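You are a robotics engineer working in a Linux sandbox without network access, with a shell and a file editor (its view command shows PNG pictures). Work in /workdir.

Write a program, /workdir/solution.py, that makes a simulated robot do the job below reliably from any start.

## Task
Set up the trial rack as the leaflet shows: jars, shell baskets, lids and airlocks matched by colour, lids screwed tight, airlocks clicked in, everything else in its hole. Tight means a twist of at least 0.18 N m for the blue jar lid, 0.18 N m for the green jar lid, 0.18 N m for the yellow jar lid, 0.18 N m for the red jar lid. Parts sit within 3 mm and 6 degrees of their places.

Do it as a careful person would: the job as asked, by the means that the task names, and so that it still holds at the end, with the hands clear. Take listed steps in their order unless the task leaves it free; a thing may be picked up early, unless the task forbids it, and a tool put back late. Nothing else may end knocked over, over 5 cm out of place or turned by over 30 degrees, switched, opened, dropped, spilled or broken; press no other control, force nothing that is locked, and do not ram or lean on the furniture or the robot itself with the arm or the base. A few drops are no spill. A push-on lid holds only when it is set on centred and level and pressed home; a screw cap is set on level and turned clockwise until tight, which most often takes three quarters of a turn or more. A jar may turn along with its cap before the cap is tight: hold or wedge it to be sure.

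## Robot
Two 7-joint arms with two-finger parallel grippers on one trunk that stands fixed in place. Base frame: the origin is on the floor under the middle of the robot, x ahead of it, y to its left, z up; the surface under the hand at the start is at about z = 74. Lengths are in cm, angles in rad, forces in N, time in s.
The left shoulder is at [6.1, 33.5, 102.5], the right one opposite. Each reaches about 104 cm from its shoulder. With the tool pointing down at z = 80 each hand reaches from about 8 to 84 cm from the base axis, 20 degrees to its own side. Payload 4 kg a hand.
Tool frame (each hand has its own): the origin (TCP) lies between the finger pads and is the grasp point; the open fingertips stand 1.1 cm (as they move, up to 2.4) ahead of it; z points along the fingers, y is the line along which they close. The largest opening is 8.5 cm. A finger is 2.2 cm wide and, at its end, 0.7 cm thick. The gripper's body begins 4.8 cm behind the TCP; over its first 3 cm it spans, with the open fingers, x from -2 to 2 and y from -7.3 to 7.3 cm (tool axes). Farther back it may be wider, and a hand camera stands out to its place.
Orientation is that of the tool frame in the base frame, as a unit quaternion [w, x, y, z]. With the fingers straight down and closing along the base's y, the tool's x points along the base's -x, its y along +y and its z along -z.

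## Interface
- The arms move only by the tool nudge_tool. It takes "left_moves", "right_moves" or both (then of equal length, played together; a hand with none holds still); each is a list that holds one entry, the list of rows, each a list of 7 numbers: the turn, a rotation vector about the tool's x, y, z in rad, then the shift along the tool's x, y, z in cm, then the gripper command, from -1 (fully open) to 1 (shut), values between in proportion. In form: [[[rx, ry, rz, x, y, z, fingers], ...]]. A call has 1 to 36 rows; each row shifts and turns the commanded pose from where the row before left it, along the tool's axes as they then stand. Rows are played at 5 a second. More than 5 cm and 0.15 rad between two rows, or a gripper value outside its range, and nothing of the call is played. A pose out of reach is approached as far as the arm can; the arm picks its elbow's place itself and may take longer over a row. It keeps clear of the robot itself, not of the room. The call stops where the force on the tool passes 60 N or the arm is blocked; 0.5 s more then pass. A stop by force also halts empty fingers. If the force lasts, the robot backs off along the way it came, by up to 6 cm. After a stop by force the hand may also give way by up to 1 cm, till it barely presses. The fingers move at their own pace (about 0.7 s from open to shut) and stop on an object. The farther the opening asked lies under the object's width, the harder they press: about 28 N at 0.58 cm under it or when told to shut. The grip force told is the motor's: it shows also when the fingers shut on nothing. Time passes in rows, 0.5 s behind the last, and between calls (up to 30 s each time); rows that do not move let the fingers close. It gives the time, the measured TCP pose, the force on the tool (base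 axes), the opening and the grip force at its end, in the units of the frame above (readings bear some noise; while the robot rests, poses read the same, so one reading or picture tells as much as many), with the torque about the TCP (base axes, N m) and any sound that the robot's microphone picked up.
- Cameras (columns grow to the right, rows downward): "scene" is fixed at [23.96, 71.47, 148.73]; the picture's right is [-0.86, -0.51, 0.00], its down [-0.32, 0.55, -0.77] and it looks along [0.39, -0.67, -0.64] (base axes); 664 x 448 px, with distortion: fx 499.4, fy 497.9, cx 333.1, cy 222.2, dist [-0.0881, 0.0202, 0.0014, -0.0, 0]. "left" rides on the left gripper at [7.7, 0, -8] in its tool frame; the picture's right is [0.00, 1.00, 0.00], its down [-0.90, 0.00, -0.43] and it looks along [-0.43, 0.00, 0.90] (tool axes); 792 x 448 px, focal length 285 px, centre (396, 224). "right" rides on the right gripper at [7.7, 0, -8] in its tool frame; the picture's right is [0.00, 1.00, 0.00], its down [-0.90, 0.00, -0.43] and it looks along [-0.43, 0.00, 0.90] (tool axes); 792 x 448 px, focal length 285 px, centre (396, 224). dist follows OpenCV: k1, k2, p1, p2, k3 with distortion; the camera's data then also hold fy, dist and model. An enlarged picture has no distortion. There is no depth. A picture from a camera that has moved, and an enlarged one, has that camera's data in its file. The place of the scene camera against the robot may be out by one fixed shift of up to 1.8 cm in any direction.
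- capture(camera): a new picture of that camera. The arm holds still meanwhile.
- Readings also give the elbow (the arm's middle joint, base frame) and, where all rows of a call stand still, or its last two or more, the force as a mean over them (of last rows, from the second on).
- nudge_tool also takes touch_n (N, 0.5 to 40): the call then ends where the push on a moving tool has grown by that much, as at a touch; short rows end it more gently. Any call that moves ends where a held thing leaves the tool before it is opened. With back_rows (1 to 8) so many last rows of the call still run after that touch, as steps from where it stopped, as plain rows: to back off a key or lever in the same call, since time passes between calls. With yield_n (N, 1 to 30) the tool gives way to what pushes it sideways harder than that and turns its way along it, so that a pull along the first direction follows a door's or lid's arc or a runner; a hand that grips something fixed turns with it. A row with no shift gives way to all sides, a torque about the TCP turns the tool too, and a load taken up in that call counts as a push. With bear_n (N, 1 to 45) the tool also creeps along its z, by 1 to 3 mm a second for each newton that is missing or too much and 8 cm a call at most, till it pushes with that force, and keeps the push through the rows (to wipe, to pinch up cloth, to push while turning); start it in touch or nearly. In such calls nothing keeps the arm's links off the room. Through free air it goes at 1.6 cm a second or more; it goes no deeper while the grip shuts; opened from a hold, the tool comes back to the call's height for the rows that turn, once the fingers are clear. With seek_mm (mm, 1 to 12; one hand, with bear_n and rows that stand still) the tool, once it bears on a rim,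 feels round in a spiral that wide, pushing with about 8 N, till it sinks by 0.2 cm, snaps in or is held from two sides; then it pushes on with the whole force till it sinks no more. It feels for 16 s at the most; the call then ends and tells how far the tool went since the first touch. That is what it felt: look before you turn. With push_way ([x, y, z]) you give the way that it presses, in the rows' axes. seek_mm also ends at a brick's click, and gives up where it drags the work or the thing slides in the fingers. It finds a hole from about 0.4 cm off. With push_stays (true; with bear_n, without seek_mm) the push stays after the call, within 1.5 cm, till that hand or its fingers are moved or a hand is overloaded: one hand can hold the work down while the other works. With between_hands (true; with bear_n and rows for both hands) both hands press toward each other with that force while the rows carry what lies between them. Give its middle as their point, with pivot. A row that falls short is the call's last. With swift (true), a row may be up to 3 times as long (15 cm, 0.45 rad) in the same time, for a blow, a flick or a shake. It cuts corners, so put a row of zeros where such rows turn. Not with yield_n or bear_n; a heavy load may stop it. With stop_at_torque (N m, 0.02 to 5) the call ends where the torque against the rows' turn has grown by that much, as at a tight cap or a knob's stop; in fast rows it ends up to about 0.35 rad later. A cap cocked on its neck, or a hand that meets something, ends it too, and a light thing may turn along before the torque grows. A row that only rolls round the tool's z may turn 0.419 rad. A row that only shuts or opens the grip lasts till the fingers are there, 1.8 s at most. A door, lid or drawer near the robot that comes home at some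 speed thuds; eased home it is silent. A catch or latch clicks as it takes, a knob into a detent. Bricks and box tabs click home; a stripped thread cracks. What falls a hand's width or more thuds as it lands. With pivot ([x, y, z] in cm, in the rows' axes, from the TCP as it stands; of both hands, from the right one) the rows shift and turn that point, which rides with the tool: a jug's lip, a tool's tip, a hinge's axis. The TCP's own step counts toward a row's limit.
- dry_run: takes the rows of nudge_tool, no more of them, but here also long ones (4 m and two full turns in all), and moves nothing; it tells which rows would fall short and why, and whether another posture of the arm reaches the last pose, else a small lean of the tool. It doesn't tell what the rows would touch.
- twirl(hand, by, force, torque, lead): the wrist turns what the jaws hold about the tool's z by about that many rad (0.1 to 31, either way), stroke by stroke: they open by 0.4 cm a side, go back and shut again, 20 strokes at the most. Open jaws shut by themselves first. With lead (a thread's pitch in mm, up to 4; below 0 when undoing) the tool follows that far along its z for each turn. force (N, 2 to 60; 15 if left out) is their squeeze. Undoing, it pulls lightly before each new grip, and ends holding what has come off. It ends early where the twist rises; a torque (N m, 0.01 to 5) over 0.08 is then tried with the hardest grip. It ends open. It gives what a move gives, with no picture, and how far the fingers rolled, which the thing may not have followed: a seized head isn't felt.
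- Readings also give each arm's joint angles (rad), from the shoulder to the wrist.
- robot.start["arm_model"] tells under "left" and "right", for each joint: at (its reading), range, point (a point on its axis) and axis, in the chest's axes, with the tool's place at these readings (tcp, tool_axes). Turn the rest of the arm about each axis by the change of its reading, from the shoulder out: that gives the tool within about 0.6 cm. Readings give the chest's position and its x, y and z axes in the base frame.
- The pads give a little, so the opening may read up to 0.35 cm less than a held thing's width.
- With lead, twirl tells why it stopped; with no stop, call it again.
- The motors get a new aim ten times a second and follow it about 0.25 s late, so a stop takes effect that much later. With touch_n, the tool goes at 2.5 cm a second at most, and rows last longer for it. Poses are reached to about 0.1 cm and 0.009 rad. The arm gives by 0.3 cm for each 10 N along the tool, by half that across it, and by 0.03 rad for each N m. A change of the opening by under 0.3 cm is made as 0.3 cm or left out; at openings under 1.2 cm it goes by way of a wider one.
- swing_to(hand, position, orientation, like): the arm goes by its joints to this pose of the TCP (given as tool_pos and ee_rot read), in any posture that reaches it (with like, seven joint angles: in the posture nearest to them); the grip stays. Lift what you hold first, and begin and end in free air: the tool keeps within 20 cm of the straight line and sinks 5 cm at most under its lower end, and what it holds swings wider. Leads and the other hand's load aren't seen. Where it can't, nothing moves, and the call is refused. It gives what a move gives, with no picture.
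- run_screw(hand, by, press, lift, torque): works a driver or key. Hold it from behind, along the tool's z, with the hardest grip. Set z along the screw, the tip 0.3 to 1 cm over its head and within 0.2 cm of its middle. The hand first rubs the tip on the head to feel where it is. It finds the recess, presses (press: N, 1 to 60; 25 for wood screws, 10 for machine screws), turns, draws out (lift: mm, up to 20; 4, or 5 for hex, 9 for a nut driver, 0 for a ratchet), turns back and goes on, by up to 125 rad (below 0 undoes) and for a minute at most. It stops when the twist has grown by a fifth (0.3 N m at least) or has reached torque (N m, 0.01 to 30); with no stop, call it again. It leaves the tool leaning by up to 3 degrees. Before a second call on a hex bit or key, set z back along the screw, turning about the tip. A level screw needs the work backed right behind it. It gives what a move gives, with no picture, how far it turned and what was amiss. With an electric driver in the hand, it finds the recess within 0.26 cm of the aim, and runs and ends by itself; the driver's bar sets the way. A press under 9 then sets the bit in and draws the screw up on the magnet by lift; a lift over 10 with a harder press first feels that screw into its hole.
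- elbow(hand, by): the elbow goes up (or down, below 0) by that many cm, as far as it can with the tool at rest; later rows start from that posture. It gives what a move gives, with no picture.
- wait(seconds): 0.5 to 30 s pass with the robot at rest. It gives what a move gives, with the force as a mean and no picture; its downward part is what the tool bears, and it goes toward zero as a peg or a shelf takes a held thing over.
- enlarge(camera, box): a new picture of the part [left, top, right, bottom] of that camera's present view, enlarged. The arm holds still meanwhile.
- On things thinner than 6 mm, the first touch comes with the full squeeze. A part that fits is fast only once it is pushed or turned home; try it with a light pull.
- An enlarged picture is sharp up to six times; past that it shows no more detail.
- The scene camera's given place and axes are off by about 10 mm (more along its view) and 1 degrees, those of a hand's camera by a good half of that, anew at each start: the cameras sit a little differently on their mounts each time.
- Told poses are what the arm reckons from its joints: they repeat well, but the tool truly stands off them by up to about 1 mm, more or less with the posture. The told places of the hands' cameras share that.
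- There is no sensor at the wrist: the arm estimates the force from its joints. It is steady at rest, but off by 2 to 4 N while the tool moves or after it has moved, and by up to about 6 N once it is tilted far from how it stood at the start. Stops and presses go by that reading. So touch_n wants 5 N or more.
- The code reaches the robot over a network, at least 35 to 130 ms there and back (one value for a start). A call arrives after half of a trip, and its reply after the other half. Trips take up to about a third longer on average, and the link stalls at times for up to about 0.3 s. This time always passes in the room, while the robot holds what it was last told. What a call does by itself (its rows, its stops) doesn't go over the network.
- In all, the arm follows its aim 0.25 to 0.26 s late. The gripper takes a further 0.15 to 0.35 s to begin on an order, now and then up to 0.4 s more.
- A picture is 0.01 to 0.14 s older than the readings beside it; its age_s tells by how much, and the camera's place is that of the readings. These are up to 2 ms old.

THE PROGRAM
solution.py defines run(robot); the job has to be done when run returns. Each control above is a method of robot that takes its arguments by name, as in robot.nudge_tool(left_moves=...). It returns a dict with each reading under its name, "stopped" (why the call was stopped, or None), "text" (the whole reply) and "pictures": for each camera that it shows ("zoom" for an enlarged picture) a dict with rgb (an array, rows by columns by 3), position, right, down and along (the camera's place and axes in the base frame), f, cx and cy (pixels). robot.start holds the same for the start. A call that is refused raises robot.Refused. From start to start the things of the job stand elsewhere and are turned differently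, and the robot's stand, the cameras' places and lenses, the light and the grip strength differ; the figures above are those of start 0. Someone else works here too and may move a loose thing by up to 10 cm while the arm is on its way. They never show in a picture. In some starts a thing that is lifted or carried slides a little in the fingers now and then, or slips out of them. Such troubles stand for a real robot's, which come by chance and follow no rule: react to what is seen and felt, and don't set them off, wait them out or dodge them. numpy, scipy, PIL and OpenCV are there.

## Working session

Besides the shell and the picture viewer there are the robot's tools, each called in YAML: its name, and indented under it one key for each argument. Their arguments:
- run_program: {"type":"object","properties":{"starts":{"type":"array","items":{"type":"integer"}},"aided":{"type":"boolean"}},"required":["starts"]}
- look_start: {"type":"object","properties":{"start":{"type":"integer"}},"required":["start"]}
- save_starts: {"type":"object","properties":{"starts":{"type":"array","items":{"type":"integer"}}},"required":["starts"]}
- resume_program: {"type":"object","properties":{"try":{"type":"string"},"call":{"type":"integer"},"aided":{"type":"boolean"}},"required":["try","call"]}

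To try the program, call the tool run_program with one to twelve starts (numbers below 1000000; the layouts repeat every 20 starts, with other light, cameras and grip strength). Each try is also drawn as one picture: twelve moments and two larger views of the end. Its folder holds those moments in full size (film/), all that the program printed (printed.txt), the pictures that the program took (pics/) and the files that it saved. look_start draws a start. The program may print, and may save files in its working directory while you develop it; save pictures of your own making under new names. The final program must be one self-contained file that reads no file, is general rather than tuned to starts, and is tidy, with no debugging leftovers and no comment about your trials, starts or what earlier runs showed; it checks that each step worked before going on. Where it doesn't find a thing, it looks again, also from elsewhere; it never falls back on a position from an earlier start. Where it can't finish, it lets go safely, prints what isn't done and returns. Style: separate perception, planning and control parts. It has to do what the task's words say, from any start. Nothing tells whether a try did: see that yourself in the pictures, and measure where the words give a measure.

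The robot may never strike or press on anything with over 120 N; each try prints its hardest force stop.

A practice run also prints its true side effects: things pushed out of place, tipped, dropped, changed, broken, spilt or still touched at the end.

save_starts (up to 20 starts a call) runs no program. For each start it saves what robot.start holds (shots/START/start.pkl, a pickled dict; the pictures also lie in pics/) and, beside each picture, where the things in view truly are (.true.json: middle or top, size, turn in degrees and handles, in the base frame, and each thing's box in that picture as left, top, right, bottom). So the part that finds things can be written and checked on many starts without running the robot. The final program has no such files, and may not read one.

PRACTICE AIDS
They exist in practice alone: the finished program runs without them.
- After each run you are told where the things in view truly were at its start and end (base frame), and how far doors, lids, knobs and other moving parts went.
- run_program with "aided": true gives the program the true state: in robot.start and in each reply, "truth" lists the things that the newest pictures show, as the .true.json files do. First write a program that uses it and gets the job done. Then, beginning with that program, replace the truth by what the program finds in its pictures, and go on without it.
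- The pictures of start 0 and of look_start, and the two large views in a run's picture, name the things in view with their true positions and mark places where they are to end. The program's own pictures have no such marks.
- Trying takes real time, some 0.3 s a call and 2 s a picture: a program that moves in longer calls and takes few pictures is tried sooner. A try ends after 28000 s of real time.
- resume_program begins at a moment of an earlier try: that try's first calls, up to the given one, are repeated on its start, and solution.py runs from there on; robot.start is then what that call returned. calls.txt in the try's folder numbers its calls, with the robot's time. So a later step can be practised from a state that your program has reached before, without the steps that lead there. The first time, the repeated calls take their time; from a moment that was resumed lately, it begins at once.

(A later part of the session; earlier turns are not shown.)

```bash
cd /workdir && ls -la . src tools && cat src/00_head.py src/20_models.py
```

```text
.:
total 84
drwxr-xr-x  8 agent agent  4096 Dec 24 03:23 .
drwxr-xr-x 22 root  root   4096 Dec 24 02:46 ..
drwxr-xr-x  2 agent agent  4096 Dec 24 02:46 pics
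drwxr-xr-x 28 agent agent  4096 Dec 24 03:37 runs
drwxr-xr-x 22 agent agent  4096 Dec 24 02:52 shots
-rw-r--r--  1 agent agent 45111 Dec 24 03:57 solution.py
drwxr-xr-x  2 agent agent  4096 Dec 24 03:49 src
drwxr-xr-x  3 agent agent  4096 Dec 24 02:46 start0
drwxr-xr-x  2 agent agent  4096 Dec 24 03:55 tools

src:
total 60
drwxr-xr-x 2 agent agent  4096 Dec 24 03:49 .
drwxr-xr-x 8 agent agent  4096 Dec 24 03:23 ..
-rw-r--r-- 1 agent agent  2962 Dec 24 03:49 00_head.py
-rw-r--r-- 1 agent agent 14936 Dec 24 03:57 20_models.py
-rw-r--r-- 1 agent agent 22059 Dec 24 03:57 30_perception.py
-rw-r--r-- 1 agent agent  5155 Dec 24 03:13 40_kinematics.py

tools:
total 120
drwxr-xr-x 2 agent agent  4096 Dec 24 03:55 .
drwxr-xr-x 8 agent agent  4096 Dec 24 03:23 ..
-rw-r--r-- 1 agent agent  3612 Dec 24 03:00 ba.py
-rwxr-xr-x 1 agent agent   374 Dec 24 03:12 build.py
-rw-r--r-- 1 agent agent  1190 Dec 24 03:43 colstat.py
-rw-r--r-- 1 agent agent  1777 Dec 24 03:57 data.py
-rw-r--r-- 1 agent agent  2197 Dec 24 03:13 exp2.py
-rw-r--r-- 1 agent agent  1002 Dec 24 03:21 exp3.py
-rw-r--r-- 1 agent agent  2229 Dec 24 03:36 exp4.py
-rw-r--r-- 1 agent agent  2477 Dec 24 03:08 exp_base.py
-rw-r--r-- 1 agent agent  3067 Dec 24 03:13 exp_rig.py
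-rw-r--r-- 1 agent agent   821 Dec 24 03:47 lab.py
-rw-r--r-- 1 agent agent 45112 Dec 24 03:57 lib.py
-rwxr-xr-x 1 agent agent   482 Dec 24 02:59 mont.py
-rw-r--r-- 1 agent agent  1483 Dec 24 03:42 prof.py
-rw-r--r-- 1 agent agent  1820 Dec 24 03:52 t_find.py
-rw-r--r-- 1 agent agent  1682 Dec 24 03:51 t_leaf.py
-rw-r--r-- 1 agent agent  1895 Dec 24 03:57 t_rack.py
-rw-r--r-- 1 agent agent  3488 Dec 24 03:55 t_ref.py
"""Sets up the trial rack as its leaflet shows.

Sections: geometry, models of the things, perception, kinematics, planning, control, the job.
Lengths are in cm and angles in rad; poses are 4 x 4 matrices in the base frame unless named otherwise.
"""
import copy
import itertools
from dataclasses import dataclass, field, replace

import cv2
import numpy as np
from scipy import ndimage
from scipy.spatial.transform import Rotation

# ======================================================================================================
# Geometry
# ======================================================================================================

X, Y, Z = np.eye(3)
HANDS = ("left", "right")
SIDE = {"left": 1.0, "right": -1.0}
TOOL_DOWN = np.diag([-1.0, 1.0, -1.0])


def unit(v):
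    return v / np.maximum(np.linalg.norm(v, axis=-1, keepdims=True), 1e-12)


def wrap(angle):
    return (angle + np.pi) % (2 * np.pi) - np.pi


def turn(rotvec):
    return Rotation.from_rotvec(rotvec).as_matrix()


def rotvec_of(rot):
    return Rotation.from_matrix(rot).as_rotvec()


def pose(position=(0, 0, 0), rot=np.eye(3)):
    position, rot = np.asarray(position, float), np.asarray(rot, float)
    out = np.zeros(np.broadcast_shapes(position.shape[:-1], rot.shape[:-2]) + (4, 4))
    out[..., :3, :3], out[..., :3, 3], out[..., 3, 3] = rot, position, 1
    return out


def inverse(frame):
    rot = np.swapaxes(frame[..., :3, :3], -1, -2)
    return pose(-(rot @ frame[..., :3, 3:])[..., 0], rot)


def apply(frame, points):
    """Points (n, 3) of one frame or of a stack of frames, in the outer frame."""
    return np.asarray(points, float) @ np.swapaxes(frame[..., :3, :3], -1, -2) + frame[..., None, :3, 3]


def shifted(frame, by):
    out = np.array(frame, float)
    out[..., :3, 3] += by
    return out


def moved(frame, twist, about):
    """A pose, or a stack of poses, after a shift twist[:3] and a turn twist[3:] about a point of its own frame."""
    rot = turn(twist[..., 3:]) @ frame[..., :3, :3]
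    return pose(frame[..., :3, 3] + twist[..., :3] + (frame[..., :3, :3] - rot) @ about, rot)


def twist_between(old, new, about):
    return np.r_[apply(new, [about])[0] - apply(old, [about])[0], rotvec_of(new[:3, :3] @ old[:3, :3].T)]


def swing(a, b):
    """Rotation vector of the shortest turn from direction a to direction b."""
    axis = np.cross(a, b)
    size = np.linalg.norm(axis, axis=-1, keepdims=True)
    return unit(axis + 1e-9 * X) * np.arctan2(size, np.sum(a * b, axis=-1, keepdims=True))


def angle_between(a, b):
    return float(np.arccos(np.clip(unit(a) @ unit(b), -1, 1)))


def tool_rot(yaw, lean=(0, 0, 0)):
    """Tool pointing down, turned by yaw about the vertical, then leant by a rotation vector."""
    return turn(lean) @ turn(yaw * Z) @ TOOL_DOWN


def yaw_and_lean(rot):
    lean = swing(-Z, rot[:, 2])
    upright = turn(-lean) @ rot @ TOOL_DOWN
    return np.arctan2(upright[1, 0], upright[0, 0]), lean


# ======================================================================================================
# Models of the things
# ======================================================================================================

COLOURS = ("blue", "green", "yellow", "red")

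# What a pixel can be taken for. HIDDEN pixels tell nothing.
WOOD, BLUE, GREEN, YELLOW, RED, PINK, ORANGE, AMBER, PALE, BLACK, ROSY, HIDDEN = range(12)
# Further paints of a model's faces. OWN stands for the colour that tells a thing from the others of its kind.
CREAM, MESH, GLASS, PLAIN, ANY, OWN = range(12, 18)
COLOUR_LABEL = dict(zip(COLOURS, (BLUE, GREEN, YELLOW, RED)))


@dataclass
class Edges:
    """Points on a model's visible edges, each with the edge's way, the way into its painted side and that paint."""
    points: np.ndarray
    along: np.ndarray
    inward: np.ndarray
    paints: np.ndarray

    def only(self, keep):
        return Edges(self.points[keep], self.along[keep], self.inward[keep], self.paints[keep])

    @staticmethod
    def joined(parts):
        return Edges(*map(np.concatenate, zip(*(vars(part).values() for part in parts))))


def disc(radius, z, paint=ANY):
    return radius, radius, radius, z, paint


def box_distance(points, low, high):
    excess = np.maximum(low - points, points - high)
    return np.linalg.norm(np.maximum(excess, 0), axis=-1) + np.minimum(excess.max(-1), 0)


class Shape:
    """A solid made of rings about its z axis, from its foot up.

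    A ring is a rounded rectangle: half its length, half its width, its corner radius, its height, and the
    paint of the face that leads from it to the next ring.
    """

    CELL, REACH = 0.05, 4.0
    SLIVER = 0.009              # a face that looks narrower than this angle has no edges that can be told apart

    def __init__(self, *rings, lines=(), patches=220):
        rings = np.array([disc(0, rings[0][3], rings[0][4]), *rings, disc(0, rings[-1][3])], float)
        self.height = rings[:, 3].max()
        self.lines = [line % (len(rings) - 1) for line in lines]
        self.strides = np.where(rings[:, 1] > 1.0, 1, 2)
        self.paints = rings[:-1, 4].astype(int)
        cores = rings[:, :2] - rings[:, 2:3]
        self.core = cores.max(0)
        self.round = not self.core.any()
        signs, angles = self._outline()
        self.outward = np.c_[np.cos(angles), np.sin(angles), 0 * angles]
        self.vertices = rings[:, 2, None, None] * self.outward + rings[:, 3, None, None] * Z
        self.vertices[..., :2] += cores[:, None] * signs
        self.slopes = np.diff(self.vertices, axis=0)
        self.normals = unit(self.slopes[..., 2:] * self.outward - np.sum(self.slopes * self.outward, -1)[..., None] * Z)
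        self.middle = self.height / 2 * Z
        self.radius = np.linalg.norm(self.vertices - self.middle, axis=-1).max()
        self.skin = np.unique(self.vertices[:, ::2].reshape(-1, 3).round(2), axis=0)
        self._scatter_patches(patches)
        self._tabulate_distances(rings)

    def _outline(self):
        if self.round:
            return np.zeros((48, 2)), np.linspace(0, 2 * np.pi, 48, endpoint=False)
        signs = np.r_[np.c_[np.ones(8), np.linspace(-0.85, 0.85, 8)], np.ones((6, 2))]
        angles = np.r_[np.zeros(8), np.linspace(0, np.pi / 2, 6)]
        quarters = np.arange(4) * np.pi / 2
        return (np.concatenate([signs @ turn(q * Z)[:2, :2].T for q in quarters]),
                np.concatenate([angles + q for q in quarters]))

    def _scatter_patches(self, count):
        """Small patches of equal area that cover the painted faces."""
        sides = np.roll(self.vertices, -1, axis=1) - self.vertices
        areas = np.linalg.norm(np.cross(self.slopes, (sides[1:] + sides[:-1]) / 2), axis=-1)
        areas[self.paints == ANY] = 0
        shares = (np.arange(count) + 0.5) / count
        face, place = np.unravel_index(np.searchsorted(np.cumsum(areas) / areas.sum(), shares), areas.shape)
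        low, high = (np.linalg.norm(sides[face + k, place], axis=1) ** 2 for k in (0, 1))
        up, around = (np.arange(count) * step % 1 for step in (0.618034, 0.754878))
        up = (up * (np.sqrt(low) + np.sqrt(high)) / (np.sqrt(low) + np.sqrt(low + up * (high - low)) + 1e-9))[:, None]
        self.patches = (self.vertices[face, place] + up * self.slopes[face, place]
                        + around[:, None] * ((1 - up) * sides[face, place] + up * sides[face + 1, place]))
        self.patch_normals = self.normals[face, place] * areas.sum() / count
        self.patch_paints = self.paints[face]

    def _tabulate_distances(self, rings):
        widths = np.maximum(rings[:, 0] - self.core[0], 0)
        inside = np.zeros((int((self.height + 2 * self.REACH) / self.CELL),
                           int((widths.max() + self.REACH) / self.CELL)), np.uint8)
        corners = np.c_[widths, rings[:, 3] + self.REACH] / self.CELL
        cv2.fillPoly(inside, [corners.round().astype(np.int32)], 1)
        self.distances = self.CELL * (ndimage.distance_transform_edt(1 - inside) - ndimage.distance_transform_edt(inside))

    def distance(self, points):
        """From the surface, below zero inside; it levels off at REACH."""
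        out = np.linalg.norm(np.maximum(np.abs(points[..., :2]) - self.core, 0), axis=-1)
        rows = np.clip((points[..., 2] + self.REACH) / self.CELL + 0.5, 0, self.distances.shape[0] - 1)
        columns = np.minimum(out / self.CELL + 0.5, self.distances.shape[1] - 1)
        return self.distances[rows.astype(int), columns.astype(int)]

    def edges(self, eye):
        """Outlines, creases and borders between paints, as seen from a point in the shape's own frame."""
        facing = np.sum(self.normals * (eye - self.vertices[:-1]), -1)
        lengths = np.linalg.norm(self.slopes, axis=-1)
        seen, found = facing > 0, []
        sliver = seen & (lengths > 0.5) & (lengths * facing / np.sum((eye - self.vertices[:-1]) ** 2, -1) < self.SLIVER)
        for face, paint in enumerate(self.paints):
            if paint in (ANY, MESH):
                continue
            for ring, other, way in ((face, face - 1, 1), (face + 1, face + 1, -1)):
                if 0 <= other < len(self.paints):
                    border = ~seen[other] | (self.paints[other] != paint)
                    crease = (way > 0) & ((np.sum(self.normals[face] * self.normals[other], 1) < 0.5) | (ring in self.lines))
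                    on = seen[face] & ~sliver[face] & ~sliver[other] & (border | crease)
                    found.append(Edges(self.vertices[ring, on], np.cross(Z, self.outward[on]),
                                       way * self.slopes[face, on], np.where(border, paint, ANY)[on]))
                    found[-1] = found[-1].only(slice(None, None, self.strides[ring]))
                    if paint == GLASS:
                        found[-1] = found[-1].only(found[-1].paints == GLASS)
            for place in np.flatnonzero(seen[face] != np.roll(seen[face], -1)):
                pair = [place, (place + 1) % seen.shape[1]]
                blend = facing[face, pair[::-1]] * [1, -1] / np.diff(facing[face, pair])
                foot, slope, normal = (blend @ part[face, pair] for part in (self.vertices, self.slopes, self.normals))
                count = int(np.linalg.norm(np.cross(slope, unit(eye - foot))) / 0.22)
                found.append(Edges(foot + np.outer((np.arange(count) + 0.5) / max(count, 1), slope),
                                   np.tile(slope, (count, 1)), np.tile(-normal, (count, 1)), np.full(count, paint)))
        edges = Edges.joined(found)
        return edges.only(~self.hides(edges.points, eye, -0.07))

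    def hides(self, points, eye, margin):
        """Whether the lines of sight to the points pass nearer to the shape than the margin."""
        ways = unit(eye - points)
        nearest = np.sum((self.middle - points) * ways, 1)
        steps = np.maximum(nearest[:, None] + np.linspace(-self.radius, self.radius, 40), 0)
        return self.distance(points[:, None] + steps[..., None] * ways[:, None]).min(1) < margin


@dataclass(frozen=True, eq=False)
class Kind:
    """A kind of part: its shape, where it is gripped, and how high its foot is over the rack's top."""
    name: str
    shape: Shape
    width: float                # between the pads
    grip_heights: tuple         # over the foot, the best first
    entry: float                # where it first meets what takes it
    seat: float                 # where it comes to rest
    likeness: int = 0           # times that it looks the same in one turn; 0 if round


JAR = Kind("jar", Shape(
    (2.2, 2.2, 0.7, 0, GLASS), (2.5, 2.5, 1.0, 0.3, GLASS), (2.53, 2.53, 1.03, 2.85, OWN), (2.53, 2.53, 1.03, 5.65, GLASS),
    (2.5, 2.5, 1.0, 6.0, GLASS), disc(2.15, 6.3, GLASS), disc(2.15, 8.0), patches=400),
    width=5.0, grip_heights=(5.0,), entry=0.0, seat=-2.2, likeness=4)
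BASKET = Kind("basket", Shape(
    disc(1.4, 0), disc(1.7, 0.3), disc(1.7, 0.6, MESH), disc(1.7, 5.4), disc(1.7, 5.8, OWN), disc(2.2, 5.8, OWN),
    disc(2.2, 7.2, OWN), disc(1.55, 7.2)),
    width=4.4, grip_heights=(6.7,), entry=5.8, seat=0.0)
LID = Kind("lid", Shape(
    disc(2.7, 0, OWN), disc(2.7, 3.1, OWN), disc(1.1, 3.1, BLACK), disc(1.1, 3.8, BLACK)),
    width=5.4, grip_heights=(2.0,), entry=7.2, seat=5.25)
AIRLOCK = Kind("airlock", Shape(
    disc(0.38, 0, OWN), disc(0.5, 0.12, OWN), disc(0.5, 1.0, OWN), disc(0.8, 1.0, OWN), disc(0.8, 1.7, GLASS),
    disc(1.0, 1.7, GLASS), disc(1.4, 2.15, GLASS), disc(1.4, 5.0, OWN), disc(1.48, 5.0, OWN), disc(1.48, 6.0, OWN),
    disc(1.33, 6.2, OWN)),
    width=3.0, grip_heights=(5.4,), entry=8.4, seat=7.4)
FUNNEL = Kind("funnel", Shape(
    disc(0.55, 0, OWN), disc(0.55, 2.0, OWN), disc(0.9, 2.0, OWN), disc(0.9, 2.3, OWN), disc(2.6, 4.7, OWN),
    disc(2.6, 5.8, OWN), disc(2.42, 5.8, OWN), lines=[-1]),
    width=5.2, grip_heights=(5.25,), entry=0.0, seat=-2.0)
BOTTLE = Kind("bottle", Shape(
    disc(1.8, 0, OWN), disc(2.1, 0.3, OWN), disc(2.1, 2.8, CREAM), disc(2.1, 5.8, OWN), disc(2.1, 6.4, OWN),
    disc(1.0, 8.0, PALE), disc(1.12, 8.0, PALE), disc(1.12, 9.5, PALE)),
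    width=4.2, grip_heights=(5.4,), entry=0.0, seat=-2.2)
MARKER = Kind("marker", Shape(
    (0.3, 2.25, 0.1, 0, ANY), (0.3, 2.25, 0.1, 1.5, OWN), (0.3, 2.25, 0.1, 6.0, OWN)),
    width=4.5, grip_heights=(5.0,), entry=0.0, seat=-2.2, likeness=2)
CUP = Kind("cup", Shape(
    disc(1.45, 0, OWN), disc(1.7, 0.25, OWN), disc(1.7, 4.6, OWN), disc(1.48, 4.6, OWN), lines=[-1]),
    width=3.4, grip_heights=(3.9,), entry=0.0, seat=-2.2)

LEAFLET = Shape((0.15, 21.5, 0.1, 0, PALE), (0.15, 21.5, 0.1, 30.5, ANY), patches=500)
LEAFLET_LEAN = 0.505


class Rack:
    """The rack on its board. Its origin is the middle of its top; the jars' pockets lie towards +x."""

    HALF = np.array([7.5, 17.5])
    TOP, BOARD, TABLE = 77.9, 74.9, 74.0
    middle = np.zeros(3)
    POCKETS = {colour: np.array([3.0, 12.75 - 8.5 * k, 0]) for k, colour in enumerate(COLOURS)}
    HOLES = {kind: np.array([-4.4, 13.0 - 8.5 * k, 0]) for k, kind in enumerate((BOTTLE, FUNNEL, CUP, MARKER))}
    BOARD_CORNERS = np.array([[-22, -44, -9], [10, 44, BOARD - TOP]])
    STANDS = [((-15, 4), (1.1, 2.9))] + [(at, (1.2, 1.2)) for at in ((-15, -4), (-4, 23), (4, 39), (-4, -39), (4, -39))]
    LABEL_OFFSET, LABEL_HALF = np.array([-3.57, 0, 0]), np.array([0.7, 2.8])

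    def __init__(self):
        borders = [self._rectangle(0 * X, self.HALF, ANY), self._rectangle(self.HOLES[MARKER], (0.35, 2.35), ANY)]
        patches = []
        for colour, pocket in self.POCKETS.items():
            label, paint = pocket + self.LABEL_OFFSET, COLOUR_LABEL[colour]
            borders += [self._rectangle(pocket, (2.59, 2.59), ANY), self._rectangle(label, self.LABEL_HALF, paint)]
            for across in (-2.3, 0, 2.3):
                patches += [(*(label + [along, across, 0]), paint) for along in (-0.45, 0.45)]
                patches += [(*(label + [-1.3, across, 0]), PLAIN), (*(pocket + [across / 2, across / 2, -2.2]), paint),
                            (*(label + [across / 4, 3.6, 0]), PLAIN), (*(label + [across / 4, -3.6, 0]), PLAIN)]
        for kind, radius in ((BOTTLE, 2.2), (FUNNEL, 0.6), (CUP, 1.8)):
            angles = np.linspace(0, 2 * np.pi, int(radius * 14), endpoint=False)
            out = np.c_[np.cos(angles), np.sin(angles), 0 * angles]
            borders.append(Edges(self.HOLES[kind] + radius * out, np.cross(Z, out), -out, np.full(len(out), ANY)))
        self.borders = Edges.joined(borders)
        patches = np.array(patches)
        self.patches, self.patch_paints = patches[:, :3], patches[:, 3].astype(int)
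        self.patch_normals = np.tile(Z, (len(patches), 1))

    @staticmethod
    def _rectangle(middle, half, paint):
        sides = []
        for out, along in ((X, Y), (-X, Y), (Y, X), (-Y, X)):
            length = along[:2] @ half - 0.25
            places = np.linspace(-length, length, 2 + int(length * 3))
            sides.append(Edges(middle + out * abs(out[:2] @ half) + np.outer(places, along), np.tile(along, (len(places), 1)),
                               np.tile(-out, (len(places), 1)), np.full(len(places), paint)))
        return Edges.joined(sides)

    def edges(self, eye):
        return self.borders

    @classmethod
    def floor(cls, points):
        """Height of the board or the table under points of the rack's frame, in that frame."""
        on_board = np.all((points[..., :2] > cls.BOARD_CORNERS[0, :2]) & (points[..., :2] < cls.BOARD_CORNERS[1, :2]), -1)
        return np.where(on_board, cls.BOARD, cls.TABLE) - cls.TOP


class Gripper:
    """The hand in the tool frame, as blocks of eight corners each."""

    MAX_OPENING = 8.5
    CAMERA = pose([7.73, 0, -8.04], [[0, -0.9027, -0.4303], [1, 0, 0], [0, -0.4303, 0.9027]])

    @staticmethod
    def tip(opening):
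        """How far the fingertips stand ahead of the TCP."""
        return np.sqrt(5.7 ** 2 - (opening / 2 - 0.62) ** 2) - 3.29

    @staticmethod
    def _block(*ends):
        """From two rectangles, each given by its x range, y range and z."""
        return np.array([[[(x, y, z) for y in ys] for x in xs] for xs, ys, z in ends], float)

    @classmethod
    def fingers(cls, opening):
        half, tip = opening / 2, cls.tip(opening)
        pad, back, link = (half, half + 0.75), (half, half + 1.4), (half - 0.2, half + 3.0)
        one = np.array([cls._block(((-0.85, 0.85), pad, tip), ((-1.1, 1.1), pad, tip - 0.35)),
                        cls._block(((-1.1, 1.1), pad, tip - 0.35), ((-1.1, 1.1), pad, tip - 3.8)),
                        cls._block(((-0.7, 0.7), back, tip - 0.6), ((-0.7, 0.7), back, tip - 3.8)),
                        cls._block(((-1.4, 1.4), back, tip - 3.7), ((-1.9, 1.9), link, tip - 4.6)),
                        cls._block(((-1.9, 1.9), link, tip - 4.6), ((-1.9, 1.9), (0.4, 5.4 + half / 3), -8.8))])
        return np.concatenate([one, one * [1, -1, 1]])
```

```bash
cd /workdir && cat src/30_perception.py
```

```text
# ======================================================================================================
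# Perception
# ======================================================================================================

def label_pixels(rgb, balance):
    """Sorts the pixels by their colour; balance holds the camera's gains for red, green and blue."""
    red, green, blue = cv2.split(cv2.GaussianBlur(rgb, (0, 0), 0.6) * balance + 4)
    warm, cool = np.log(red / green), np.log(blue / green)
    light = np.maximum(np.maximum(red, green), blue)
    tests = (
        (BLACK, (light < 20) | ((light < 48) & (np.hypot(warm - 0.05, cool + 0.08) < 0.27))),
        (BLUE, (cool - warm > 0.15) & (cool > 0.08)),
        (GREEN, warm < -0.1 - 0.25 * np.maximum(cool + 0.35, 0)),
        (PINK, (warm > 0.3) & (cool > 0.02)),
        (RED, (warm > 0.95) & (cool > -0.62)),
        (ROSY, (warm + 0.7 * cool > 0.44) & (cool > -0.5)),
        (ORANGE, (warm > 0.76) & (cool < -0.6)),
        (YELLOW, (warm < 0.4) & (cool < -0.45 - 1.3 * np.maximum(warm, 0.1))),
        (AMBER, cool < -0.2 - 1.6 * np.maximum(warm, 0.4)),
        (PALE, (warm < 0.2) & (cool > -0.36)),
    )
    return np.select([test for _, test in tests], [label for label, _ in tests], WOOD).astype(np.uint8)


def wood_balance(pictures):
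    """Gains that give the wood, which fills most of these pictures, its usual colour."""
    pixels = np.concatenate([rgb[:250:3, ::3].reshape(-1, 3) for rgb in pictures])
    return (np.array([140, 96, 57]) / np.median(pixels, axis=0)).astype(np.float32)


def likelihood_table():
    """How much a pixel's label speaks for (above zero) or against a face of each paint."""
    table = np.full((ANY + 1, HIDDEN + 1), -0.4, np.float32)
    table[:, WOOD] = -1
    for label in range(BLUE, HIDDEN):
        table[label, label] = 1
    for paint, label, value in ((RED, ROSY, 0.8), (PINK, ROSY, 0.6), (RED, ORANGE, 0.2), (ORANGE, RED, 0.3),
                                (YELLOW, AMBER, 0.5), (AMBER, YELLOW, 0.3), (AMBER, WOOD, -0.25), (ORANGE, WOOD, -0.5),
                                (PALE, WOOD, -0.5), (BLACK, PALE, 0.2)):
        table[paint, label] = value
    for paint, wood, pale in ((CREAM, 0.02, 0.1), (MESH, -0.15, 0.4), (GLASS, -0.15, 0.25), (PLAIN, 0.3, 0.3)):
        table[paint] = -0.5 if paint == PLAIN else -0.05
        table[paint, WOOD], table[paint, PALE] = wood, pale
    table[ANY] = table[:, HIDDEN] = 0
    return table


LIKELIHOOD = likelihood_table()


class View:
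    """One picture of a hand's camera."""

    def __init__(self, hand, picture, opening, balance, mount):
        self.hand, self.opening = hand, opening
        axes = np.array([picture["right"], picture["down"], picture["along"]]).T
        self.told = pose(picture["position"], Rotation.from_matrix(axes).as_matrix())
        self.focal, self.centre = picture["f"], np.array([picture["cx"], picture["cy"]]) - 0.5
        self.tool = self.told @ inverse(Gripper.CAMERA)
        self.rgb = np.ascontiguousarray(picture["rgb"], np.uint8)
        self.all_labels = label_pixels(self.rgb.astype(np.float32), balance)
        self.all_labels[[0, -1]] = self.all_labels[:, [0, -1]] = HIDDEN
        self.set_mount(mount)

    def set_mount(self, mount):
        """Takes over how the camera truly sits against its told place, and blanks out the fingers."""
        self.camera = self.told @ mount
        self.labels = self.all_labels.copy()
        for block in Gripper.fingers(self.opening):
            self.blank(apply(self.tool, block.reshape(-1, 3)), 5)

    def blank(self, points, margin, only=None):
        """Hides the pixels within the outline of some points, or just those with certain labels."""
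        if len(points) < 3 or self.depth(points).min() < 0.5:
            return
        outline = cv2.convexHull(self.project(points).round().astype(np.int32))
        mask = cv2.polylines(cv2.fillConvexPoly(np.zeros_like(self.labels), outline, 1), [outline], True, 1, 2 * margin) > 0
        self.labels[mask if only is None else mask & np.isin(self.labels, only)] = HIDDEN

    def variant(self, labels=None, camera=None):
        other = copy.copy(self)
        other.labels = (self.labels if labels is None else labels).copy()
        other.camera = self.camera if camera is None else camera
        return other

    @property
    def eye(self):
        return self.camera[:3, 3]

    def depth(self, points):
        return (points - self.eye) @ self.camera[:3, 2]

    def project(self, points):
        return self.pixels((points - self.eye) @ self.camera[:3, :3])

    def pixels(self, local):
        return local[..., :2] * (self.focal / np.maximum(local[..., 2:], 0.01)) + self.centre

    def label_at(self, pixels):
        rows, columns = self.labels.shape
        return self.labels[np.clip(pixels[..., 1] + 0.5, 0, rows - 1).astype(np.intp),
                           np.clip(pixels[..., 0] + 0.5, 0, columns - 1).astype(np.intp)]

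    def shows(self, points):
        return self.label_at(self.project(points)) != HIDDEN


@dataclass(eq=False)
class Thing:
    """Something with a model, a label for its OWN paint, and a pose once it is found."""
    name: str
    model: object
    own: int = ANY
    kind: Kind = None
    colour: str = None
    pose: np.ndarray = None

    def paints(self, paints):
        return np.where(paints == OWN, self.own, paints)

    @property
    def middle(self):
        return apply(self.pose, [self.model.middle])[0]

    def at(self, place):
        return replace(self, pose=place)


def colour_scores(thing, poses, views):
    """How well the pictures' colours bear out each of a stack of poses: an area, summed over the views."""
    model, total = thing.model, np.zeros(len(poses))
    table, patches = LIKELIHOOD[thing.paints(model.patch_paints)], model.patches.astype(np.float32)
    for view in views:
        local = (inverse(view.camera) @ poses).astype(np.float32)
        pixels = view.pixels(patches @ np.swapaxes(local[:, :3, :3], 1, 2) + local[:, None, :3, 3])
        shown = np.maximum(unit(inverse(local)[:, :3, 3] - model.middle) @ model.patch_normals.T, 0)
        total += np.sum(shown * table[np.arange(len(patches)), view.label_at(pixels)], 1)
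    return total


@dataclass
class Evidence:
    """What edges tell about a twist of a thing: normal equations, and how many of the edges fit."""
    matrix: np.ndarray
    vector: np.ndarray
    fitting: float = 0
    expected: float = 0

    def __add__(self, other):
        return Evidence(*(a + b for a, b in zip(vars(self).values(), vars(other).values())))

    def blurred(self, spread):
        """The same, allowing for an unknown twist of this size that is common to all of the edges."""
        damping = np.linalg.inv(np.eye(6) + self.matrix * np.square(spread))
        return Evidence(damping @ self.matrix, damping @ self.vector, self.fitting, self.expected)

    @property
    def support(self):
        return self.fitting / (self.expected + 4)


GAMMA = 1.0


def visible_edges(thing, view, blockers, glass=False):
    edges = thing.model.edges(apply(inverse(thing.pose), [view.eye])[0])
    rot = thing.pose[:3, :3]
    edges = Edges(apply(thing.pose, edges.points), edges.along @ rot.T, edges.inward @ rot.T, thing.paints(edges.paints))
    edges = edges.only(view.shows(edges.points) & (glass | (edges.paints != GLASS)))
    for other in blockers:
        back = inverse(other.pose)
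        aside = np.linalg.norm(np.cross(other.middle - view.eye, unit(edges.points - view.eye)), axis=1)
        keep = aside > other.model.radius
        if not keep.all():
            keep[~keep] = ~other.model.hides(apply(back, edges.points[~keep]), apply(back, [view.eye])[0], 0.12)
            edges = edges.only(keep)
    return edges


def trace_edges(edges, view, reach):
    """Looks across each edge for the step that the picture shows there.

    Gives the edges' normals in the picture, the offsets along them in pixels (nan: none found), and which edges
    could not be found even at their true place, since they lie against the same colour or against something hidden.
    """
    at = view.project(edges.points)
    along, inward = (view.project(edges.points + 0.01 * unit(way)) - at for way in (edges.along, edges.inward))
    normals = unit(along[:, ::-1] * [1, -1])
    normals *= np.where(np.sum(normals * inward, 1) > 0, -1, 1)[:, None]
    steps = np.arange(-reach - 3, reach + 3.1, 0.5)
    grid = (at[:, None] + steps[:, None] * normals[:, None]).astype(np.float32)
    side = (0.7 * unit(along)[:, None]).astype(np.float32)
    colours = sum(cv2.remap(view.rgb, grid + k * side, None, cv2.INTER_CUBIC).astype(np.float32) for k in (-1, 0, 1)) / 3
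    slope = np.linalg.norm(ndimage.gaussian_filter1d(colours, 1.2, axis=1, order=1), axis=2)
    exact = np.linalg.norm(ndimage.gaussian_filter1d(colours.clip(1) ** GAMMA, 1.2, axis=1, order=1), axis=2)
    labels = view.label_at(grid)
    match = LIKELIHOOD[edges.paints[:, None], labels].clip(-0.5, 0.5)
    drop = ndimage.correlate1d(match, np.r_[np.ones(5), np.zeros(1), -np.ones(5)] / 5, axis=1)
    clear = ndimage.maximum_filter1d(labels, 9, axis=1) != HIDDEN
    peak = (exact >= np.roll(exact, 1, 1)) & (exact > np.roll(exact, -1, 1)) & (np.abs(steps) <= reach)
    merit = np.sqrt(slope) * (0.3 + drop) * (peak & clear & (slope > 1.5)) * np.exp(-(steps / reach) ** 2)
    rows, best = np.arange(len(at)), merit.argmax(1)
    before, top, after = (exact[rows, np.clip(best + k, 0, len(steps) - 1)] for k in (-1, 0, 1))
    offsets = steps[best] + 0.25 * (after - before) / np.maximum(2 * top - before - after, 1e-6)
    offsets[merit[rows, best] < 0.1] = np.nan
    return normals, offsets, np.minimum(merit[rows, best], 1.5) / 1.5, clear[:, len(steps) // 2]


def edge_evidence(thing, view, blockers, reach):
    edges = visible_edges(thing, view, blockers)
    if len(edges.points) == 0:
        return Evidence(np.zeros((6, 6)), np.zeros(6))
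    normals, offsets, trust, clear = trace_edges(edges, view, reach)
    found = np.isfinite(offsets)
    local = (edges.points[found] - view.eye) @ view.camera[:3, :3]
    pull = np.c_[normals[found], -np.sum(normals[found] * local[:, :2], 1) / local[:, 2]] * view.focal / local[:, 2:]
    pull = pull @ view.camera[:3, :3].T
    jacobian = np.c_[pull, np.cross(edges.points[found] - thing.middle, pull)]
    weights = trust[found] / (1 + (offsets[found] / (0.25 * reach)) ** 2) / 0.6 ** 2
    fitting = np.abs(offsets) < 1.3
    return Evidence(jacobian.T * weights @ jacobian, jacobian.T * weights @ offsets[found],
                    fitting.sum(), (fitting | clear).sum())


def spread(shift, tilt, lift=None, yaw=None):
    return np.array([shift, shift, shift if lift is None else lift, tilt, tilt, tilt if yaw is None else yaw])


POSTURE_ERROR = spread(0.04, 0.0015)       # by which the camera stands off its reckoned place, anew in each posture


def fit_edges(thing, views, blockers, doubt, reaches=(5, 3, 2, 2)):
    """The pose that lays a thing's edges on those of the pictures, within the doubt of its present pose."""
    place, weight = thing.pose, np.diag(1 / doubt ** 2) if doubt.ndim == 1 else np.linalg.inv(doubt)
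    for reach in reaches:
        total = Evidence(weight, weight @ twist_between(place, thing.pose, thing.model.middle))
        for view in views:
            total += edge_evidence(thing.at(place), view, blockers, reach).blurred(POSTURE_ERROR)
        place = moved(place, np.linalg.solve(total.matrix, total.vector), thing.model.middle)
    return place, total


def climb(thing, poses, views, scatter, rounds, rng, settle=None, count=120):
    """Improves a stack of poses by trying ever closer neighbours of the best ones; gives the best and its score."""
    for k in range(rounds + 1):
        poses = settle(poses) if settle else poses
        scores = colour_scores(thing, poses, views)
        order = np.argsort(-scores)[:8]
        best = poses[order]
        twists = rng.normal(size=(count, 6)) * scatter * 0.7 ** k * rng.uniform(0.2, 1, (count, 1))
        poses = np.concatenate([best, moved(best[rng.integers(len(best), size=count)], twists, thing.model.middle)])
    return best[0], scores[order[0]]


def find_rack(rack, views, rng):
    """Searches the whole table for the rack's row of labels."""
    grid = np.array(list(itertools.product(np.arange(35, 86, 1.2), np.arange(-36, 37, 2.0), np.arange(-0.6, 0.61, 0.1))))
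    poses = pose(np.c_[grid[:, :2], np.full(len(grid), Rack.TOP)], turn(grid[:, 2:] * Z))
    scores = np.concatenate([colour_scores(rack, part, views) for part in np.array_split(poses, 20)])
    place, score = climb(rack, poses[np.argsort(-scores)[:8]], views, spread(0.8, 0, 0, 0.05), 5, rng)
    return place if score > 14 else None


def sight_rack(rack, view, blockers, rng, roughly):
    """The rack's pose as one view alone shows it, and the evidence for it."""
    if roughly:
        rack = rack.at(climb(rack, rack.pose[None], [view], spread(1.0, 0, 0.5, 0.02), 6, rng)[0])
    doubt, reaches = (spread(0.6, 0.015), (6, 4, 3, 2, 2)) if roughly else (spread(0.2, 0.005), (3, 2, 2))
    place, _ = fit_edges(rack, [view], blockers, doubt, reaches)
    return place, edge_evidence(rack.at(place), view, blockers, 2).blurred(POSTURE_ERROR)


def calibrate(rack, views, rng):
    """Fits the rack's pose, and the way that each camera sits on its mount, to the rack's edges in many views."""
    mounts = {hand: np.eye(4) for hand in HANDS}
    weight = 1 / np.r_[spread(30, 0.001, 0.06, 1), spread(0.6, 0.012), spread(0.6, 0.012)] ** 2
    for roughly in (True, True, False):
        sightings = []
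        for view in views:
            place, evidence = sight_rack(rack, view, [], rng, roughly)
            if evidence.support > 0.65 and evidence.fitting > (120 if roughly else 40):
                sightings.append((view, inverse(view.camera) @ place, evidence))
        for _ in range(3):
            level = pose([0, 0, Rack.TOP], turn(rotvec_of(rack.pose[:3, :3]) * Z))
            wanted = [twist_between(rack.pose, level, 0 * X) * [0, 0, 1, 1, 1, 0]]
            wanted += [twist_between(mounts[hand], np.eye(4), 0 * X) for hand in HANDS]
            matrix, vector = np.diag(weight), weight * np.concatenate(wanted)
            for view, seen, evidence in sightings:
                camera, rot, first = view.told @ mounts[view.hand], view.told[:3, :3], 6 + 6 * HANDS.index(view.hand)
                link = np.eye(6, 18)
                link[:, first:first + 6] = -np.block([[rot, np.cross(rot.T, rack.middle - camera[:3, 3]).T], [0 * rot, rot]])
                matrix += link.T @ evidence.matrix @ link
                vector += link.T @ evidence.matrix @ twist_between(rack.pose, camera @ seen, 0 * X)
            twists = np.linalg.solve(matrix, vector).reshape(3, 6)
            rack = rack.at(moved(rack.pose, twists[0], 0 * X))
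            mounts = {hand: moved(mounts[hand], twist, 0 * X) for hand, twist in zip(HANDS, twists[1:])}
        for view in views:
            view.set_mount(mounts[view.hand])
    return rack.pose, mounts, min(sum(view.hand == hand for view, _, _ in sightings) for hand in HANDS)


def find_leaflet(leaflet, rack, views, rng):
    """The leaflet leans back somewhere behind the rack."""
    count = 1500
    feet = apply(rack.pose, rng.uniform([8, -45, 0], [40, 45, 0], (count, 3))) + (Rack.TABLE - Rack.TOP) * Z
    poses = pose(feet, turn(rng.uniform(-0.9, 0.9, (count, 1)) * Z) @ turn(LEAFLET_LEAN * Y))
    best = np.argsort(-colour_scores(leaflet, poses, views[::2]))[:30]
    place, score = climb(leaflet, poses[best], views, spread(3, 0, 0, 0.12), 8, rng)
    return place if score > 300 else None


class Finder:
    """Looks for loose parts in a set of views, after blanking out what is accounted for."""

    def __init__(self, views, rack, leaflet, known, rng):
        self.views, self.rack, self.known, self.rng = [view.variant() for view in views], rack, list(known), rng
        self.leaflet = leaflet
        corners = np.array(list(itertools.product((-4.4, 2.7), (-2.9, 2.9), (0,))))
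        for view in self.views:
            for colour, pocket in Rack.POCKETS.items():
                view.blank(apply(rack.pose, pocket + corners), 2, only=[COLOUR_LABEL[colour], ORANGE, AMBER, PALE])
            if leaflet.pose is not None:
                sheet = apply(leaflet.pose, leaflet.model.patches * [1, 1.06, 1.03] - 0.5 * Z)
                view.blank(sheet[view.depth(sheet) > 3], 4, only=[PALE])
        for thing in known:
            self._account_for(thing)

    def _account_for(self, thing):
        shape = thing.model
        coloured = shape.vertices[[k + step for k, paint in enumerate(shape.paints) if paint == OWN for step in (0, 1)]]
        for view in self.views:
            view.blank(apply(thing.pose, coloured.reshape(-1, 3)), 2, only=np.flatnonzero(LIKELIHOOD[thing.own] > 0))
            view.blank(apply(thing.pose, shape.skin), 1, only=[PALE])

    def _spots(self, label, grid, seen, count):
        """Places in space that show this colour from most sides."""
        hits, wood = np.sum(LIKELIHOOD[label][seen] > 0, 0), np.sum(seen == WOOD, 0)
        votes = np.where(hits >= min(2, len(self.views)), hits / (hits + 1.5 * wood + 1), 0)
        votes = ndimage.gaussian_filter(votes, 0.8) * (grid[..., 2] > Rack.TABLE)
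        spots = []
        while len(spots) < count and votes.max() > 0.03:
            spots.append(grid[np.unravel_index(votes.argmax(), votes.shape)])
            votes[np.linalg.norm(grid - spots[-1], axis=-1) < 3.8] = 0
        return spots

    def _views_of(self, point, count=6):
        views = [view for view in self.views if view.shows(point)]
        return sorted(views, key=lambda view: np.linalg.norm(view.eye - point))[:count]

    def _guesses(self, thing, spot):
        """The best poses about a spot: standing, and otherwise."""
        views, shape, count = self._views_of(spot), thing.model, 160
        anchor = shape.patches[shape.patch_paints == OWN].mean(0)
        for upright in (True, False):
            tilts = np.zeros(count) if upright else self.rng.choice([0.9, 1.57, 1.57, 1.57, np.pi], count)
            rots = turn(self.rng.uniform(0, 2 * np.pi, (count, 1)) * Z) @ turn(tilts[:, None] * Y)
            poses = pose(spot + self.rng.normal(size=(count, 3)) - rots @ anchor, rots)
            scatter = spread(0.9, 0.1 if upright else 0.3, yaw=0.4)
            place, score = climb(thing, poses, views, scatter, 3, self.rng, self._lifted(thing), 60)
            yield thing.at(place), score

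    def _lifted(self, thing):
        """Keeps poses out of the table."""
        def settle(poses):
            lowest = (thing.model.skin @ poses[:, 2, :3].T).min(0) + poses[:, 2, 3]
            return shifted(poses, np.maximum(Rack.TABLE - 0.1 - lowest, 0)[:, None] * Z)
        return settle

    def _merit(self, thing):
        views = self._views_of(thing.middle)
        fallen = thing.pose[2, 2] < 0.9
        return colour_scores(thing, thing.pose[None], views)[0] / max(len(views), 3) * (0.93 if fallen else 1)

    def _refine(self, thing):
        views = self._views_of(thing.middle)
        place, _ = climb(thing, thing.pose[None], views, spread(0.4, 0.12), 5, self.rng, self._lifted(thing), 80)
        thing = thing.at(place)
        if thing.kind is JAR and place[2, 2] < 0.9:
            flipped = thing.at(place @ pose(8.4 * Z, turn(np.pi * X)))
            thing = max((thing, flipped), key=lambda one: neck_evidence(one, views))
        return locate(thing, self.rack, views, self.known)

    def search(self, things, low, high):
        """Gives poses for those of the things that are found between two corners."""
        grid = np.stack(np.meshgrid(*(np.arange(a, b, 0.9) for a, b in zip(low, high)), indexing="ij"), -1)
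        pixels = [view.project(grid.astype(np.float32)).astype(np.float32) for view in self.views]
        found = {}
        for label in sorted({thing.own for thing in things}):
            wanted = [thing for thing in things if thing.own == label]
            seen = np.array([view.label_at(at) for view, at in zip(self.views, pixels)])
            guesses = [guess for spot in self._spots(label, grid, seen, len(wanted) + (6 if label == PALE else 3))
                       for thing in wanted for guess, score in self._guesses(thing, spot) if score > 0]
            for _ in range(3 * len(wanted) + 3):
                merits = [self._merit(guess) for guess in guesses]
                if not guesses or max(merits) < 0.8:
                    break
                guess = guesses.pop(int(np.argmax(merits)))
                place, evidence = self._refine(guess)
                if evidence.support > 0.5:
                    found[guess.name] = place
                    self.known.append(guess.at(place))
                    self._account_for(guess.at(place))
                    guesses = [other for other in guesses if other.name != guess.name]
        return found


def neck_evidence(jar, views):
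    return colour_scores(jar, jar.pose[None], views)[0]


def locate(thing, rack, views, blockers, doubt=spread(0.5, 0.15)):
    """Fits a thing's edges; where it proves to stand on the board or the table, it is set exactly so."""
    place, evidence = fit_edges(thing, views, blockers, doubt)
    for floor in (Rack.BOARD, Rack.TABLE):
        if place[2, 2] > np.cos(0.1) and abs(place[2, 3] - floor) < 0.35:
            level = moved(place, np.r_[0, 0, 0, swing(place[:3, 2], Z)], thing.model.middle)
            level[2, 3] = floor
            return fit_edges(thing.at(level), views, blockers, spread(0.3, 0.001, 0.04, 0.15), (3, 2))
    return place, evidence


def all_parts():
    parts = [Thing(f"{colour} {kind.name}", kind.shape, COLOUR_LABEL[colour], kind, colour)
             for kind in (JAR, BASKET, LID, AIRLOCK) for colour in COLOURS]
    return parts + [Thing(kind.name, kind.shape, own, kind)
                    for kind, own in ((FUNNEL, PINK), (BOTTLE, AMBER), (MARKER, PALE), (CUP, ORANGE))]
```

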